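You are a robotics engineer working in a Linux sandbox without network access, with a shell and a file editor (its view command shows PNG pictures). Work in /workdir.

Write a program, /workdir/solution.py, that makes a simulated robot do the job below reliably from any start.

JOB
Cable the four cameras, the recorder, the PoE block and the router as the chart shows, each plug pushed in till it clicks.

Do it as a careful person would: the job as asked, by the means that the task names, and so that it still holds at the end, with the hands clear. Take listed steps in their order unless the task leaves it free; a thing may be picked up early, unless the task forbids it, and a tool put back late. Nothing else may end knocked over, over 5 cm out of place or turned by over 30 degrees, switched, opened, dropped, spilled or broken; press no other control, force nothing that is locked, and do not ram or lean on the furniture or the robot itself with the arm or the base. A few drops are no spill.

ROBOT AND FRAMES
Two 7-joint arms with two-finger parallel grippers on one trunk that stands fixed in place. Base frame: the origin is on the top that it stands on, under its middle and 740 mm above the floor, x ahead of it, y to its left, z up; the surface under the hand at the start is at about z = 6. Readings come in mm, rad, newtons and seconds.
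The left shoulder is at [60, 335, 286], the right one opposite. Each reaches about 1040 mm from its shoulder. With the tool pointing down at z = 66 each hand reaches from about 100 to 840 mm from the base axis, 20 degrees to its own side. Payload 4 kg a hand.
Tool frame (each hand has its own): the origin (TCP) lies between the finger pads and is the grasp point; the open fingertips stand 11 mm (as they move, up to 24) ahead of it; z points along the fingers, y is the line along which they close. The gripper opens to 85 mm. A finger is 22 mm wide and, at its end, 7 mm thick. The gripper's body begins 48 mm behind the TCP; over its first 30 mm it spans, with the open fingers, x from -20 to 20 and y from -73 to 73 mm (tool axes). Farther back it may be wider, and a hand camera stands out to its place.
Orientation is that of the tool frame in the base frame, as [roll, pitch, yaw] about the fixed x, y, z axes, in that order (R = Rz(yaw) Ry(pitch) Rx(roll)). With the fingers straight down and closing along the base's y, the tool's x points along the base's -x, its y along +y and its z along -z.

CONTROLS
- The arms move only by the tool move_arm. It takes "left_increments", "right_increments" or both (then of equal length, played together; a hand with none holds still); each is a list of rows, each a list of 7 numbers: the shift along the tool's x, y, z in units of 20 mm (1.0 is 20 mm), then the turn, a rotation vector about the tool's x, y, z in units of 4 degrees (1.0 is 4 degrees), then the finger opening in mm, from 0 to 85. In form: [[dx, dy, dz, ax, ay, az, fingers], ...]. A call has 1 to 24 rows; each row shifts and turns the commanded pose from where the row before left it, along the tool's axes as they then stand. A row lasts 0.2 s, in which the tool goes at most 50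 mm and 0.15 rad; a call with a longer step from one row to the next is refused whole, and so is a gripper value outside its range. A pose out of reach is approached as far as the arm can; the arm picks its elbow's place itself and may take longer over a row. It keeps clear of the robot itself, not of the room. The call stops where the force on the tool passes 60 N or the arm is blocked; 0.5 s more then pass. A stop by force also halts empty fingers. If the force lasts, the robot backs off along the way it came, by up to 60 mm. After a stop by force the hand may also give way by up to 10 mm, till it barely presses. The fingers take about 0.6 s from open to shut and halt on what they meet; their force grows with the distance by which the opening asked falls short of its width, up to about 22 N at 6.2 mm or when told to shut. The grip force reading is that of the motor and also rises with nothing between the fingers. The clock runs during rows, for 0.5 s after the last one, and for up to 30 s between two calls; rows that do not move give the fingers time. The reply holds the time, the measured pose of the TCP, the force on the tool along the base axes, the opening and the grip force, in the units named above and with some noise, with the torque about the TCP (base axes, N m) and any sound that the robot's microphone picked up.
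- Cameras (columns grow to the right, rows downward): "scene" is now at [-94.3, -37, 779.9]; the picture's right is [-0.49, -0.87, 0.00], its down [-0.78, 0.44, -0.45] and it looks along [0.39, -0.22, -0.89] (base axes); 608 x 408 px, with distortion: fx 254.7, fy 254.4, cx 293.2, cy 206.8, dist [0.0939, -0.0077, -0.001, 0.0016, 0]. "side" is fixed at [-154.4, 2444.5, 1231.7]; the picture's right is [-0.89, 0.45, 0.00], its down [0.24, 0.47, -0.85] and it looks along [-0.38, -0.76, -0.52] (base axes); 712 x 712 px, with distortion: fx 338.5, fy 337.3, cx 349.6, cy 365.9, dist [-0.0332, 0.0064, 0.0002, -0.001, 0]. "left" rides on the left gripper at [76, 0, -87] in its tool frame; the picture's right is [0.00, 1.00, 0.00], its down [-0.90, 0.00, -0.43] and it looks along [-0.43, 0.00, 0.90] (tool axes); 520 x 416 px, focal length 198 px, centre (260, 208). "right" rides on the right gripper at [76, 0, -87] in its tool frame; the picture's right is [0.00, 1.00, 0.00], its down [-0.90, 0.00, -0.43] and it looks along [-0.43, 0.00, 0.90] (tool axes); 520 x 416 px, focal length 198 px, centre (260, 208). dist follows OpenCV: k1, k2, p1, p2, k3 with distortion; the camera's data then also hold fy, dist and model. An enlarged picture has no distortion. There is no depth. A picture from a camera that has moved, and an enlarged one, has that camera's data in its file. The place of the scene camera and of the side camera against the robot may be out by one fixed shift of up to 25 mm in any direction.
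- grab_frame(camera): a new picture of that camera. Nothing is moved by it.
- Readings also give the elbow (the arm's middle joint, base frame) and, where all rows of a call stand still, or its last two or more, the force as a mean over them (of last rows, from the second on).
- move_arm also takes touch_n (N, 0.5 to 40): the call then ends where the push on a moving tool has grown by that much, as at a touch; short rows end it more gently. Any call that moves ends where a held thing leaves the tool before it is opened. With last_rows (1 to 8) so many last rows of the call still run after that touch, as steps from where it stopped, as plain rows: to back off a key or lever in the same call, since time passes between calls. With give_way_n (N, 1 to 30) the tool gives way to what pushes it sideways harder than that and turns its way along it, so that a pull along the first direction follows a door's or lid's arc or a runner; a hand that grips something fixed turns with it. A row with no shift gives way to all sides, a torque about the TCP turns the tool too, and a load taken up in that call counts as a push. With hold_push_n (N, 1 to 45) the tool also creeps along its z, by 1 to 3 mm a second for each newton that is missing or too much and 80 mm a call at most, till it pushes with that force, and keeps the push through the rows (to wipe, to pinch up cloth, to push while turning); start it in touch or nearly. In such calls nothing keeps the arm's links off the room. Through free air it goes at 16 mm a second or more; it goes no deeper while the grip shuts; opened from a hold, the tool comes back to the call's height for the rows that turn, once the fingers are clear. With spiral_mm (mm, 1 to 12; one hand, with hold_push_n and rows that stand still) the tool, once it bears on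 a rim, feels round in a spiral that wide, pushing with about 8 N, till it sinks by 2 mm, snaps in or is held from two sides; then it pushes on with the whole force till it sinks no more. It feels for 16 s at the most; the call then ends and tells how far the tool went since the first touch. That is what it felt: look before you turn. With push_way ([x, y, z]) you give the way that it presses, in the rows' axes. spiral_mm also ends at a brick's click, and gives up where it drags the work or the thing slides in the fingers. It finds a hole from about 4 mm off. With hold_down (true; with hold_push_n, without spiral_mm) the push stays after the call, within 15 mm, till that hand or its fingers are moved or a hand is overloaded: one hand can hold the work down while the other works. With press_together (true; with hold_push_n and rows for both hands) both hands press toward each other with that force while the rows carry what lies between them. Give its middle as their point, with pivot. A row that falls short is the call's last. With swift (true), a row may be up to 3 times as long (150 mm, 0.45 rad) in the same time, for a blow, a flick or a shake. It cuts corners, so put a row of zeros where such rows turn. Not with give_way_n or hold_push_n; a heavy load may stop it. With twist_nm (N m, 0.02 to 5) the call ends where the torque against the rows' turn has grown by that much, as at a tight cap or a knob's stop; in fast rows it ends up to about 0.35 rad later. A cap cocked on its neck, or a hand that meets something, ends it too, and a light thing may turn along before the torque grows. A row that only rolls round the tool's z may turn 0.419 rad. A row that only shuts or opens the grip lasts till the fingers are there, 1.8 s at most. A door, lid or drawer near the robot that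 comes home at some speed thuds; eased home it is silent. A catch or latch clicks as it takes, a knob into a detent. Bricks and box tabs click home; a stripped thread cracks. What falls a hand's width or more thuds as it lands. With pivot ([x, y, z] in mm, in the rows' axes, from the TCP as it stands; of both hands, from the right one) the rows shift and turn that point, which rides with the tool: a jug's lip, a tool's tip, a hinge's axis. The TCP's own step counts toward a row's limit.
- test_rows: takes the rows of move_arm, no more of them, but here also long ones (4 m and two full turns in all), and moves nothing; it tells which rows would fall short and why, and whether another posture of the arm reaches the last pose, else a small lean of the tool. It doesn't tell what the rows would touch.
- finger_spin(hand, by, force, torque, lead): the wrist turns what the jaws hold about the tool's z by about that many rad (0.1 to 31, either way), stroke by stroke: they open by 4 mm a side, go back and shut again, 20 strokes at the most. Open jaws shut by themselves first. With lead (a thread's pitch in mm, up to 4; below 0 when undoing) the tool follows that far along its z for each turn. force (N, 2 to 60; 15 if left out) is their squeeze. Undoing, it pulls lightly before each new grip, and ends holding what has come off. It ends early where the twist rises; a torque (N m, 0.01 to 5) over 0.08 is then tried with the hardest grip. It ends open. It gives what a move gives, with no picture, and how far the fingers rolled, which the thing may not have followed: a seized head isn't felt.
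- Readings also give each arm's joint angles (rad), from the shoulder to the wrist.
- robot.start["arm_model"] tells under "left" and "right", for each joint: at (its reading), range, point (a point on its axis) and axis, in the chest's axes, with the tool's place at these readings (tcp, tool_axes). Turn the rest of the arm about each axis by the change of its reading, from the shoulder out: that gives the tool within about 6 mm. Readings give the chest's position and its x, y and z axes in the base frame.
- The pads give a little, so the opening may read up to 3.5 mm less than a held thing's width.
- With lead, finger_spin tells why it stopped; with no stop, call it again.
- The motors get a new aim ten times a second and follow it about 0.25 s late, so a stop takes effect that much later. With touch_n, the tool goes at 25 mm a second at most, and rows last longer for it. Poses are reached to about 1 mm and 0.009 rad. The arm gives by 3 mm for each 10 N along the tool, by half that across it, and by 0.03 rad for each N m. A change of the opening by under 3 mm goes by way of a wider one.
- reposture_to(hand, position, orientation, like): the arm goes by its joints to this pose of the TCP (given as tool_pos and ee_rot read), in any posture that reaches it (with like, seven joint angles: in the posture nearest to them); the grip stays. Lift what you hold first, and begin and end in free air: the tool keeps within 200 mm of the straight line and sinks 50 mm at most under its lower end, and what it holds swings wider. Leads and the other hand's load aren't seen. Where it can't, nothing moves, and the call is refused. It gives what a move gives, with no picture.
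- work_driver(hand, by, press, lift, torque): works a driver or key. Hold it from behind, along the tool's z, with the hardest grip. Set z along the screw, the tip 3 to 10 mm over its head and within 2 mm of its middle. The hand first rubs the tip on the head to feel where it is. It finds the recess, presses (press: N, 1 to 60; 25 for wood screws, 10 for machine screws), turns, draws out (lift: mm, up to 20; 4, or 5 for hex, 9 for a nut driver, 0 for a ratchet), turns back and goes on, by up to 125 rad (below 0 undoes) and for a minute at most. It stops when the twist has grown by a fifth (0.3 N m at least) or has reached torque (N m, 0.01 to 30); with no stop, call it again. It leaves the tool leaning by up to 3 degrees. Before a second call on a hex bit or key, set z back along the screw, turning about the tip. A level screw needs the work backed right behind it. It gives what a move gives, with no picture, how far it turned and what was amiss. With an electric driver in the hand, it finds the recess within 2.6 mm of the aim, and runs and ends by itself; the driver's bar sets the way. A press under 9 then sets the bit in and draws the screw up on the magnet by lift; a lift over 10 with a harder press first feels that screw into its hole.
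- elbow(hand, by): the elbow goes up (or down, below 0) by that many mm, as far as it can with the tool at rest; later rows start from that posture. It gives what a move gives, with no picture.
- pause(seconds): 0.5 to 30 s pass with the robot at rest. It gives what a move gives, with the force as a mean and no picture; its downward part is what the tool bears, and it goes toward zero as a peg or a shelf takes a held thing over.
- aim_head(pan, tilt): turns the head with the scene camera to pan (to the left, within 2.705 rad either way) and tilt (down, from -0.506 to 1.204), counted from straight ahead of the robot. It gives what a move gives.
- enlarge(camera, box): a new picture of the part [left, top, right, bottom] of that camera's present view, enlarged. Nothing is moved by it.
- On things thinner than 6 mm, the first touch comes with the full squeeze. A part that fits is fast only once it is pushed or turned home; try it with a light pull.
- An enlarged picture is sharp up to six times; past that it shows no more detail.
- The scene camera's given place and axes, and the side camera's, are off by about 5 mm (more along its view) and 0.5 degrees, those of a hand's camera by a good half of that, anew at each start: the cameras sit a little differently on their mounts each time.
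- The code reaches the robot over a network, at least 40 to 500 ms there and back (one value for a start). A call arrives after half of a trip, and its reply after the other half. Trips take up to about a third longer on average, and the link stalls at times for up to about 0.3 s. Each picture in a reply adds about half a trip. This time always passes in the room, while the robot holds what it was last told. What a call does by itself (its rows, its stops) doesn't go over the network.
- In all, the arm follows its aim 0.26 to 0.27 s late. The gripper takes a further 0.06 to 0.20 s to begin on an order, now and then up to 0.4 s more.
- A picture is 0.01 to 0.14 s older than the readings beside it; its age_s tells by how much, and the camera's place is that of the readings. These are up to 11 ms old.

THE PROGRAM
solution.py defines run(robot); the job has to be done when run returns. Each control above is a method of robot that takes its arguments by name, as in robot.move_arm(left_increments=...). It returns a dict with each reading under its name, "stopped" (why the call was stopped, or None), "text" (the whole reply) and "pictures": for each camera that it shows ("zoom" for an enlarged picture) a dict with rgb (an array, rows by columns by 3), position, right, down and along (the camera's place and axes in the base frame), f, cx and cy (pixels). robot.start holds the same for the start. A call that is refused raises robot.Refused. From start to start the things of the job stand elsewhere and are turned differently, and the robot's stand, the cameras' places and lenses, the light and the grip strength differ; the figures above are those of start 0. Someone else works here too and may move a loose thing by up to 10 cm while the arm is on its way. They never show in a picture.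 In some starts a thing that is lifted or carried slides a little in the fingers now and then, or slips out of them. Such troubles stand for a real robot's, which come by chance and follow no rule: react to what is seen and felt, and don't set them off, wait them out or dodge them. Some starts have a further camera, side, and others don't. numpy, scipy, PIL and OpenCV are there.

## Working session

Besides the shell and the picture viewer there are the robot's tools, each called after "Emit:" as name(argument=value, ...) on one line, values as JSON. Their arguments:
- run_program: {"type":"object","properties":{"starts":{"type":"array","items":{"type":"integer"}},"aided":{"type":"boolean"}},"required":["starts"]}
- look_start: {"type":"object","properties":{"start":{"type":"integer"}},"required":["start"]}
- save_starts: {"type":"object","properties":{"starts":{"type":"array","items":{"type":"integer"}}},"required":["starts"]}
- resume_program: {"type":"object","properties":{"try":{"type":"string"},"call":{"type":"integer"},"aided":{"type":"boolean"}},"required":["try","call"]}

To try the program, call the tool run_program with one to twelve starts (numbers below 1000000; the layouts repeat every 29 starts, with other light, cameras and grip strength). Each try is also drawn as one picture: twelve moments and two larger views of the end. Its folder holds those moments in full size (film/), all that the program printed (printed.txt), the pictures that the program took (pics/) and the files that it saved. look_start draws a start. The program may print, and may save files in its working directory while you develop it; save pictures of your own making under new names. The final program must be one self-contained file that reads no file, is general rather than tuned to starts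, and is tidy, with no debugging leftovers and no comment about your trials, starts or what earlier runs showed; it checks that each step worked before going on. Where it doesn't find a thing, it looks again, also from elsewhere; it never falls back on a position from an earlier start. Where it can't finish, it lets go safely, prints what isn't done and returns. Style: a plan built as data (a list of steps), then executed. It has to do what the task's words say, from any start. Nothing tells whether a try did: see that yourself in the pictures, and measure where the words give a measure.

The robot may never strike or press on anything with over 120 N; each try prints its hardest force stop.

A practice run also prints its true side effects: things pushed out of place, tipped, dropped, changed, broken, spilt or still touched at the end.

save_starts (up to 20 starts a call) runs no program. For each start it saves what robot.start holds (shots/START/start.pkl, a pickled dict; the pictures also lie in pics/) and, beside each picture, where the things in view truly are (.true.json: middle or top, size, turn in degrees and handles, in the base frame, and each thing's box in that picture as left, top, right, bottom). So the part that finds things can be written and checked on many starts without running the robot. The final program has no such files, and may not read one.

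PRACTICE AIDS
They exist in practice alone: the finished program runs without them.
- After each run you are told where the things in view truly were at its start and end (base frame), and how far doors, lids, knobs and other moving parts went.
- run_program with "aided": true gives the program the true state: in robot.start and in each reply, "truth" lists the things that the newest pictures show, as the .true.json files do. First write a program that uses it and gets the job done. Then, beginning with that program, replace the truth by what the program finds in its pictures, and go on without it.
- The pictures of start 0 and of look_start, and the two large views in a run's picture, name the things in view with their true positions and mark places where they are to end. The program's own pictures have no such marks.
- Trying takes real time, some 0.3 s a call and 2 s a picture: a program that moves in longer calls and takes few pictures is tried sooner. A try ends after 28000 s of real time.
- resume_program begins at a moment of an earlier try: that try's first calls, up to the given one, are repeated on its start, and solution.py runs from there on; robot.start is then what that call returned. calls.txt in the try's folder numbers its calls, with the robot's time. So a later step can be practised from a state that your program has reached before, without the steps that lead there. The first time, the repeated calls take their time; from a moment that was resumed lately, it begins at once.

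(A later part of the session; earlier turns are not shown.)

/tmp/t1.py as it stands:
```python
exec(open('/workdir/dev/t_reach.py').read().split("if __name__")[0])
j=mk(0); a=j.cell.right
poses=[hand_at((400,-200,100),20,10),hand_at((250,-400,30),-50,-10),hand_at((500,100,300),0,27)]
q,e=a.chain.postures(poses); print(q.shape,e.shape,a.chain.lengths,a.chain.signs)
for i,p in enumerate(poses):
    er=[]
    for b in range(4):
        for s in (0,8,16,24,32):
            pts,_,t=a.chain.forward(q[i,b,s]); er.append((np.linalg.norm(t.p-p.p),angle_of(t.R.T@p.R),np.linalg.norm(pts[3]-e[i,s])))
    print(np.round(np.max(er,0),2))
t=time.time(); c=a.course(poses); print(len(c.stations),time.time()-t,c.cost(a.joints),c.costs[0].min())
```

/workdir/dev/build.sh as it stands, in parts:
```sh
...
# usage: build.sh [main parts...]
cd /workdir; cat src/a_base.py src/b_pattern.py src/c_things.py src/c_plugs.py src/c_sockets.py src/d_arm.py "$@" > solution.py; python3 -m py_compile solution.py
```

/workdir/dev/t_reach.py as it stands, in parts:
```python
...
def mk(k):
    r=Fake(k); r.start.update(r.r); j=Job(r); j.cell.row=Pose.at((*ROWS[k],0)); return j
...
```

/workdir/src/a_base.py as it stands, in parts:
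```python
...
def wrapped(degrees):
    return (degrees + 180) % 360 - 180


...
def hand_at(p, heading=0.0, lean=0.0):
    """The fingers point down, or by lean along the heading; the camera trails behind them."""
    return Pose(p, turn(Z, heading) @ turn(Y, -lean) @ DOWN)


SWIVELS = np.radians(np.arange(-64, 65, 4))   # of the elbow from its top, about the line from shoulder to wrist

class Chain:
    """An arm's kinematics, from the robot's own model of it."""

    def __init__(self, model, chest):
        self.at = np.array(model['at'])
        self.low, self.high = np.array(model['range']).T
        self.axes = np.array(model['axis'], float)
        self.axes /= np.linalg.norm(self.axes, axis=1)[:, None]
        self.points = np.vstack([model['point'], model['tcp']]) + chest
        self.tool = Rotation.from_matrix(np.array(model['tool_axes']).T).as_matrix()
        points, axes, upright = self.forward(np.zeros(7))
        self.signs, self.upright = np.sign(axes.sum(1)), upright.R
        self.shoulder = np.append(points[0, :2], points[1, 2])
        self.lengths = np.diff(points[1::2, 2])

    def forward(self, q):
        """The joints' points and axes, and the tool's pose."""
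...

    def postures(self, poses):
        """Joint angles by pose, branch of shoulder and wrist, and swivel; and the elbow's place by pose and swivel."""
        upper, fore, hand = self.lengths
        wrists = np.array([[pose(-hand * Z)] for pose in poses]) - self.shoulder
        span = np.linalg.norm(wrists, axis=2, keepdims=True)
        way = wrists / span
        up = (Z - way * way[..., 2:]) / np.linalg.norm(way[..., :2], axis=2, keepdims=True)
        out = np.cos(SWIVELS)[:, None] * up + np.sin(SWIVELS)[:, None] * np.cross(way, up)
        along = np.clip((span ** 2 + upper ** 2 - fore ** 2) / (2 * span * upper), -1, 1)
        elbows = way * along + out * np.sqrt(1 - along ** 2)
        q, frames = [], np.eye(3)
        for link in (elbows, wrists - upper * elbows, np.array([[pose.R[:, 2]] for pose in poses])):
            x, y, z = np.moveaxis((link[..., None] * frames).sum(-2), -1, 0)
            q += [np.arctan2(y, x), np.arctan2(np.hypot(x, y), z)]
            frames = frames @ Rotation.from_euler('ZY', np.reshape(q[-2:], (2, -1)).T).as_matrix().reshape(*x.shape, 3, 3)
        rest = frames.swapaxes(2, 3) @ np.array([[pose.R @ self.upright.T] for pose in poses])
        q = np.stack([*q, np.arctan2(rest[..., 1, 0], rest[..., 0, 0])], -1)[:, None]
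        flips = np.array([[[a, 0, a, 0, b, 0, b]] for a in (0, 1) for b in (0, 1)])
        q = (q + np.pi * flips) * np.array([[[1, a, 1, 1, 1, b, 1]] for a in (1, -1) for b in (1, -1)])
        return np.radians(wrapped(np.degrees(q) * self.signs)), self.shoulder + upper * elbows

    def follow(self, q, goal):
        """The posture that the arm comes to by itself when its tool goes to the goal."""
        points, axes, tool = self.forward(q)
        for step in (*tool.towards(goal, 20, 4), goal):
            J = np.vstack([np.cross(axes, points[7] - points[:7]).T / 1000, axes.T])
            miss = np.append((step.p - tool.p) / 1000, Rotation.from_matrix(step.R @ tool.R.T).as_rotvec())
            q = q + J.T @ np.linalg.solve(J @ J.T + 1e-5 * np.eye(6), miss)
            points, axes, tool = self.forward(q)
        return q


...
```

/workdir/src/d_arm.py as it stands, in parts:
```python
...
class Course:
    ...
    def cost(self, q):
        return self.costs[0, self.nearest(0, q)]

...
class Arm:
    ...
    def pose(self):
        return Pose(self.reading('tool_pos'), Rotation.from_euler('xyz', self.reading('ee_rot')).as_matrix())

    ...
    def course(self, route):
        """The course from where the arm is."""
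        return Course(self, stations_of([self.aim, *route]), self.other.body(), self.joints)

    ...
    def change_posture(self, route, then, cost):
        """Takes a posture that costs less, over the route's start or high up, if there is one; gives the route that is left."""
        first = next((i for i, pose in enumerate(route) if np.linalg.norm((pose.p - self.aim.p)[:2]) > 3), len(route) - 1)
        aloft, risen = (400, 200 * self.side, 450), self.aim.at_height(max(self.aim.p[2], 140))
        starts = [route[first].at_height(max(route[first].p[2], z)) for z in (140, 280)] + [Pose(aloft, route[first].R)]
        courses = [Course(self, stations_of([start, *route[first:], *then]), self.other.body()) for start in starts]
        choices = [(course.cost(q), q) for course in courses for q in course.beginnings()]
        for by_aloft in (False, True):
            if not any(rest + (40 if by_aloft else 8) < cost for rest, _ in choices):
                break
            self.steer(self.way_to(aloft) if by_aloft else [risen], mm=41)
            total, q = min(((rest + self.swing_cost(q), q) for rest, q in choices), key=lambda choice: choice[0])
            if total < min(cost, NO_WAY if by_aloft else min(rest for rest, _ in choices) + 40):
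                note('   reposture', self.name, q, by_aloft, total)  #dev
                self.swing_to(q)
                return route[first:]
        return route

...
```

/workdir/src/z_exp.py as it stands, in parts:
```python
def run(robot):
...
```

```bash
cd /workdir && cat > /tmp/t2.py <<'EOF'
exec(open('/workdir/dev/t_reach.py').read().split("if __name__")[0])
for k in (0,5,9):
  j=mk(k)
  for a in (j.cell.right,j.cell.left):
    pts,ax,t=a.chain.forward(np.zeros(7)); print(np.hstack([pts[:7]-a.chain.shoulder,ax]),pts[7]-a.chain.shoulder)
    if k: break
EOF
python3 /tmp/t2.py
```

```text
[[   0.      0.   -128.3     0.      0.      1.  ]
 [   0.03   -5.32    0.     -0.      1.      0.  ]
 [  -0.05  -11.81  210.41   -0.      0.     -1.  ]
 [  -0.02   -5.44  420.8     0.      1.     -0.  ]
 [   0.04    0.88  629.25   -0.      0.     -1.  ]
 [  -0.      1.08  735.22   -0.      1.     -0.  ]
 [   0.05    1.23  902.72   -0.     -0.     -1.  ]] [   0.06    1.23 1044.72]
[[   0.      0.   -128.3     0.      0.     -1.  ]
 [  -0.03    5.4     0.     -0.      1.      0.  ]
 [   0.01   11.73  210.38    0.     -0.      1.  ]
 [  -0.02    5.4   420.81   -0.      1.      0.  ]
 [  -0.06   -1.02  629.27    0.     -0.      1.  ]
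 [   0.02   -1.22  735.16   -0.      1.      0.  ]
 [  -0.03   -1.42  902.56    0.     -0.      1.  ]] [  -0.06   -1.44 1044.66]
[[   0.      0.   -128.3     0.      0.      1.  ]
 [   0.04   -5.37    0.      0.      1.      0.  ]
 [  -0.    -11.74  210.45    0.     -0.     -1.  ]
 [  -0.06   -5.34  420.73    0.      1.     -0.  ]
 [  -0.12    1.03  629.22   -0.     -0.     -1.  ]
 [  -0.15    1.25  735.13    0.      1.     -0.  ]
 [  -0.17    1.41  902.63   -0.     -0.     -1.  ]] [  -0.21    1.51 1044.63]
[[   0.      0.   -128.3     0.      0.      1.  ]
 [   0.01   -5.33    0.      0.      1.      0.  ]
 [  -0.01  -11.73  210.39    0.     -0.     -1.  ]
 [  -0.01   -5.34  420.77    0.      1.      0.  ]
 [   0.01    1.02  629.21    0.      0.     -1.  ]
 [  -0.01    1.13  735.14    0.      1.      0.  ]
 [   0.01    1.36  902.54    0.      0.     -1.  ]] [  -0.      1.43 1044.64]
```

```bash
cd /workdir && python3 - <<'EOF'
s=open('src/a_base.py').read()
a=s.index('    def postures(self, poses):'); b=s.index('    def follow(self, q, goal):')
s=s[:a]+'''    def postures(self, poses):
        """Joint angles by pose, branch of shoulder and wrist, and swivel; and the elbow's place by pose and swivel."""
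        upper, fore, hand = self.lengths
        turns = np.array([[[pose.R] * len(SWIVELS)] * 2 for pose in poses])
        wrists = aims = np.array([[[pose.p]] for pose in poses]) - hand * turns[..., 2] - self.shoulder
        for _ in range(2):
            span = np.linalg.norm(aims, axis=-1, keepdims=True)
            way = aims / span
            up = (Z - way * way[..., 2:]) / np.linalg.norm(way[..., :2], axis=-1, keepdims=True)
            out = np.cos(SWIVELS)[:, None] * up + np.sin(SWIVELS)[:, None] * np.cross(way, up)
            along = np.clip((span ** 2 + upper ** 2 - fore ** 2) / (2 * span * upper), -1, 1)
            elbows = upper * (way * along + out * np.sqrt(1 - along ** 2))
            q, frames = [], [np.eye(3)]
            for link in (elbows, aims - elbows, turns[..., 2]):
                x, y, z = np.moveaxis((link[..., None] * frames[-1]).sum(-2), -1, 0)
                q += [np.arctan2(y, x), np.arctan2(np.hypot(x, y), z)]
                frames.append(frames[-1] @ turned_then_bent(*q[-2:]))
            aims = wrists - self.cranks[0] * frames[1][..., 1] * [[[1]], [[-1]]] - self.cranks[1] * frames[2][..., 1]
        roll = frames[-1].swapaxes(-1, -2) @ turns @ self.upright.T
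        q = np.stack([*q, np.arctan2(roll[..., 1, 0], roll[..., 0, 0])], -1).repeat(2, axis=1)
        flips = np.array([[[a, 0, a, 0, b, 0, b]] for a in (0, 1) for b in (0, 1)])
        q = (q + np.pi * flips) * np.array([[[1, a, 1, 1, 1, b, 1]] for a in (1, -1) for b in (1, -1)])
        return np.radians(wrapped(np.degrees(q) * self.signs)), self.shoulder + elbows[:, 0]

'''+s[b:]
s=s.replace('''

class Chain:
''','''

def turned_then_bent(turns, bends):
    """Rotations about z and then about the new y, for arrays of angles (rad)."""
    a, b, c, d = np.cos(turns), np.sin(turns), np.cos(bends), np.sin(bends)
    return np.stack([a * c, -b, a * d, b * c, a, b * d, -d, 0 * a, c], -1).reshape(*a.shape, 3, 3)


class Chain:
''')
s=s.replace('''        self.lengths = np.diff(points[1::2, 2])
''','''        self.lengths = np.diff(points[1::2, 2])
        self.cranks = np.diff(points[0:5:2, 1])   # how far upper arm and forearm are set off sideways
''')
open('src/a_base.py','w').write(s)
s=open('src/d_arm.py').read()
s=s.replace("(400, 200 * self.side, 450)","(470, 200 * self.side, 420)")
open('src/d_arm.py','w').write(s)
EOF
python3 /tmp/t1.py; python3 - <<'EOF'
exec(open('/workdir/dev/t_reach.py').read().split("if __name__")[0])
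import cProfile,pstats
j=mk(0); a=j.cell.right
poses=[hand_at((400,-200,100),20,10),hand_at((350,-400,30),-50,-10),hand_at((500,-100,300),0,27)]
cProfile.run('for _ in range(10): c=a.course(poses)','/tmp/p'); pstats.Stats('/tmp/p').sort_stats('cumtime').print_stats(14)
print(len(c.stations),c.cost(a.joints),c.costs[0].min())
EOF
```

```text
(3, 4, 33, 7) (3, 33, 3) [420.8  314.42 309.5 ] [ 1.  1. -1.  1. -1.  1. -1.]
[ 1.99  0.01 17.16]
[ 2.49  0.01 15.04]
[ 1.28  0.02 15.76]
34 0.1205604076385498 90483.22995035393 90481.23771095976
Tue Dec 22 03:22:53 2026    /tmp/p

         32546 function calls (32538 primitive calls) in 0.899 seconds

   Ordered by: cumulative time
   List reduced from 175 to 14 due to restriction <14>

   ncalls  tottime  percall  cumtime  percall filename:lineno(function)
        1    0.000    0.000    0.899    0.899 {built-in method builtins.exec}
        1    0.000    0.000    0.899    0.899 <string>:1(<module>)
       10    0.000    0.000    0.899    0.090 parts:778(course)
       10    0.054    0.005    0.873    0.087 parts:682(__init__)
       10    0.017    0.002    0.578    0.058 parts:764(rooms)
       20    0.230    0.012    0.329    0.016 parts:428(room_at)
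       40    0.054    0.001    0.185    0.005 parts:656(gap_between)
     1320    0.159    0.000    0.159    0.000 {method 'reduce' of 'numpy.ufunc' objects}
      330    0.148    0.000    0.148    0.000 {built-in method scipy.spatial._distance_pybind.cdist_euclidean}
       10    0.058    0.006    0.134    0.013 parts:155(postures)
      710    0.001    0.000    0.064    0.000 {method 'min' of 'numpy.ndarray' objects}


29 2.4999310906250867 0.4557052084535571
```

```bash
cd /workdir && cat dev/t_ins.py | head -30; grep -h -c inspect runs/026_start*/log.txt | paste -sd' '; for d in runs/026_start*; do awk -v s=${d##*start} '/#.*behind/{p=$2} /inspect/{ if ($(NF-2)<0.56 || $NF<0.35) print s,p,$3,$6,$9,$10,$(NF-2),$(NF-1),$NF}' $d/log.txt; done | column -c 200
```

```text
exec(open('/workdir/dev/off.py').read())
from multiprocessing import Pool
def one(f):
    b=load(f); n=int(f.split('/')[-1][:3]); c=f.split('_')[-1][:-4]
    a=load(f.rsplit('/',1)[0]+'/%03d_above_%s.pkl'%(n-1,c)); near=Pose(*b.d['guess'])
    T=[t for t in b.d['truth'] if t['name'].endswith(c+' patch plug')]
    if not T: return None
    t=min(T,key=lambda t:np.linalg.norm(t['centre']-near.p)); true=Pose.at(t['centre'],t['yaw']+90)
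    views=[a,b]; pattern=plug_pattern(c,1.2)
    plug,score=pattern.fit(views,near.moved(z=3),(5,4,6,15,15,8),(1.5,0.7))
    plug,share=pattern.refine(views,plug,plug,(5,5,5,10,10,10))
    return f[14:],true.inverse()(near.p),true.inverse()(plug.p),true.p[2],score,share,true.inverse()(Pose(*a.d['guess']).p)
if __name__=='__main__':
    R=[r for r in Pool(2).map(one,sorted(glob.glob(sys.argv[1]))) if r]
    pickle.dump(R,open('/tmp/ins.pkl','wb'))
    for r in R:
        if np.abs(r[2]).max()>3.3 or r[4]<0.52: print(r[0],r[1],r[2],r[3],round(r[4],2),round(r[5],2),r[6])
    print(len(R))
14 22 15 13 24 24 13 12 15 24 30 29bash: column: command not found
```

```bash
cd /workdir && for d in runs/026_start*; do awk -v s=${d##*start} '/#.*behind/{p=$2} /inspect/{ if ($(NF-2)<0.55 || $NF<0.35) print s,p,$3,"z",$6,$9,$10,$(NF-2),$(NF-1),$NF}' $d/log.txt; done | paste - - 
```

```text
1 #104 red z 5.2 -3.6 -11.6> 0.55 0.29 0.33	1 #112 black z 4.8 0.9 0.1> 0.52 0.56 0.73
14 #64 black z 16.4 7.5 -29.5> 0.35 0.3 0.17	14 #68 black z 11.9 -1.1 10.0> 0.31 0.22 0.14
14 #72 black z 5.7 10.8 15.4> 0.27 0.19 0.17	14 #102 red z 6.4 5.4 1.1> 0.51 0.49 0.12
14 #131 black z 13.0 14.9 5.2> 0.37 0.34 0.09	14 #134 black z 5.7 13.0 1.6> 0.42 0.4 0.14
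14 #137 black z 3.7 -9.4 19.1> 0.38 0.29 0.11	23 #93 black z 6.8 5.0 -7.1> 0.5 0.42 0.62
4 #160 black z 4.1 0.3 0.4> 0.54 0.75 0.69	4 #165 black z 5.1 1.7 -12.8> 0.52 0.44 0.71
4 #173 black z 4.3 0.2 -15.2> 0.52 0.3 0.7	5 #65 black z 4.6 10.3 -5.7> 0.27 0.09 0.12
5 #74 black z 17.9 35.4 19.6> 0.32 0.23 0.06	5 #79 black z 13.0 10.1 10.9> 0.34 0.22 0.2
6 #97 black z 16.2 4.8 -0.5> 0.46 0.31 0.46	6 #101 black z 20.8 7.2 0.7> 0.45 0.34 0.44
6 #105 black z 16.5 4.8 2.5> 0.47 0.31 0.45	6 #109 black z 22.0 7.6 1.2> 0.45 0.37 0.44
9 #46 orange z 11.0 8.6 26.0> 0.35 0.17 0.18	9 #82 black z 4.2 0.9 -11.2> 0.52 0.34 0.72
9 #127 orange z 12.2 13.5 18.2> 0.35 0.21 0.21	9 #133 orange z 13.7 8.4 7.9> 0.28 0.12 0.19
9 #136 orange z 13.3 4.3 1.9> 0.27 0.16 0.15	9 #148 red z 13.3 17.8 2.1> 0.39 0.26 0.09
```

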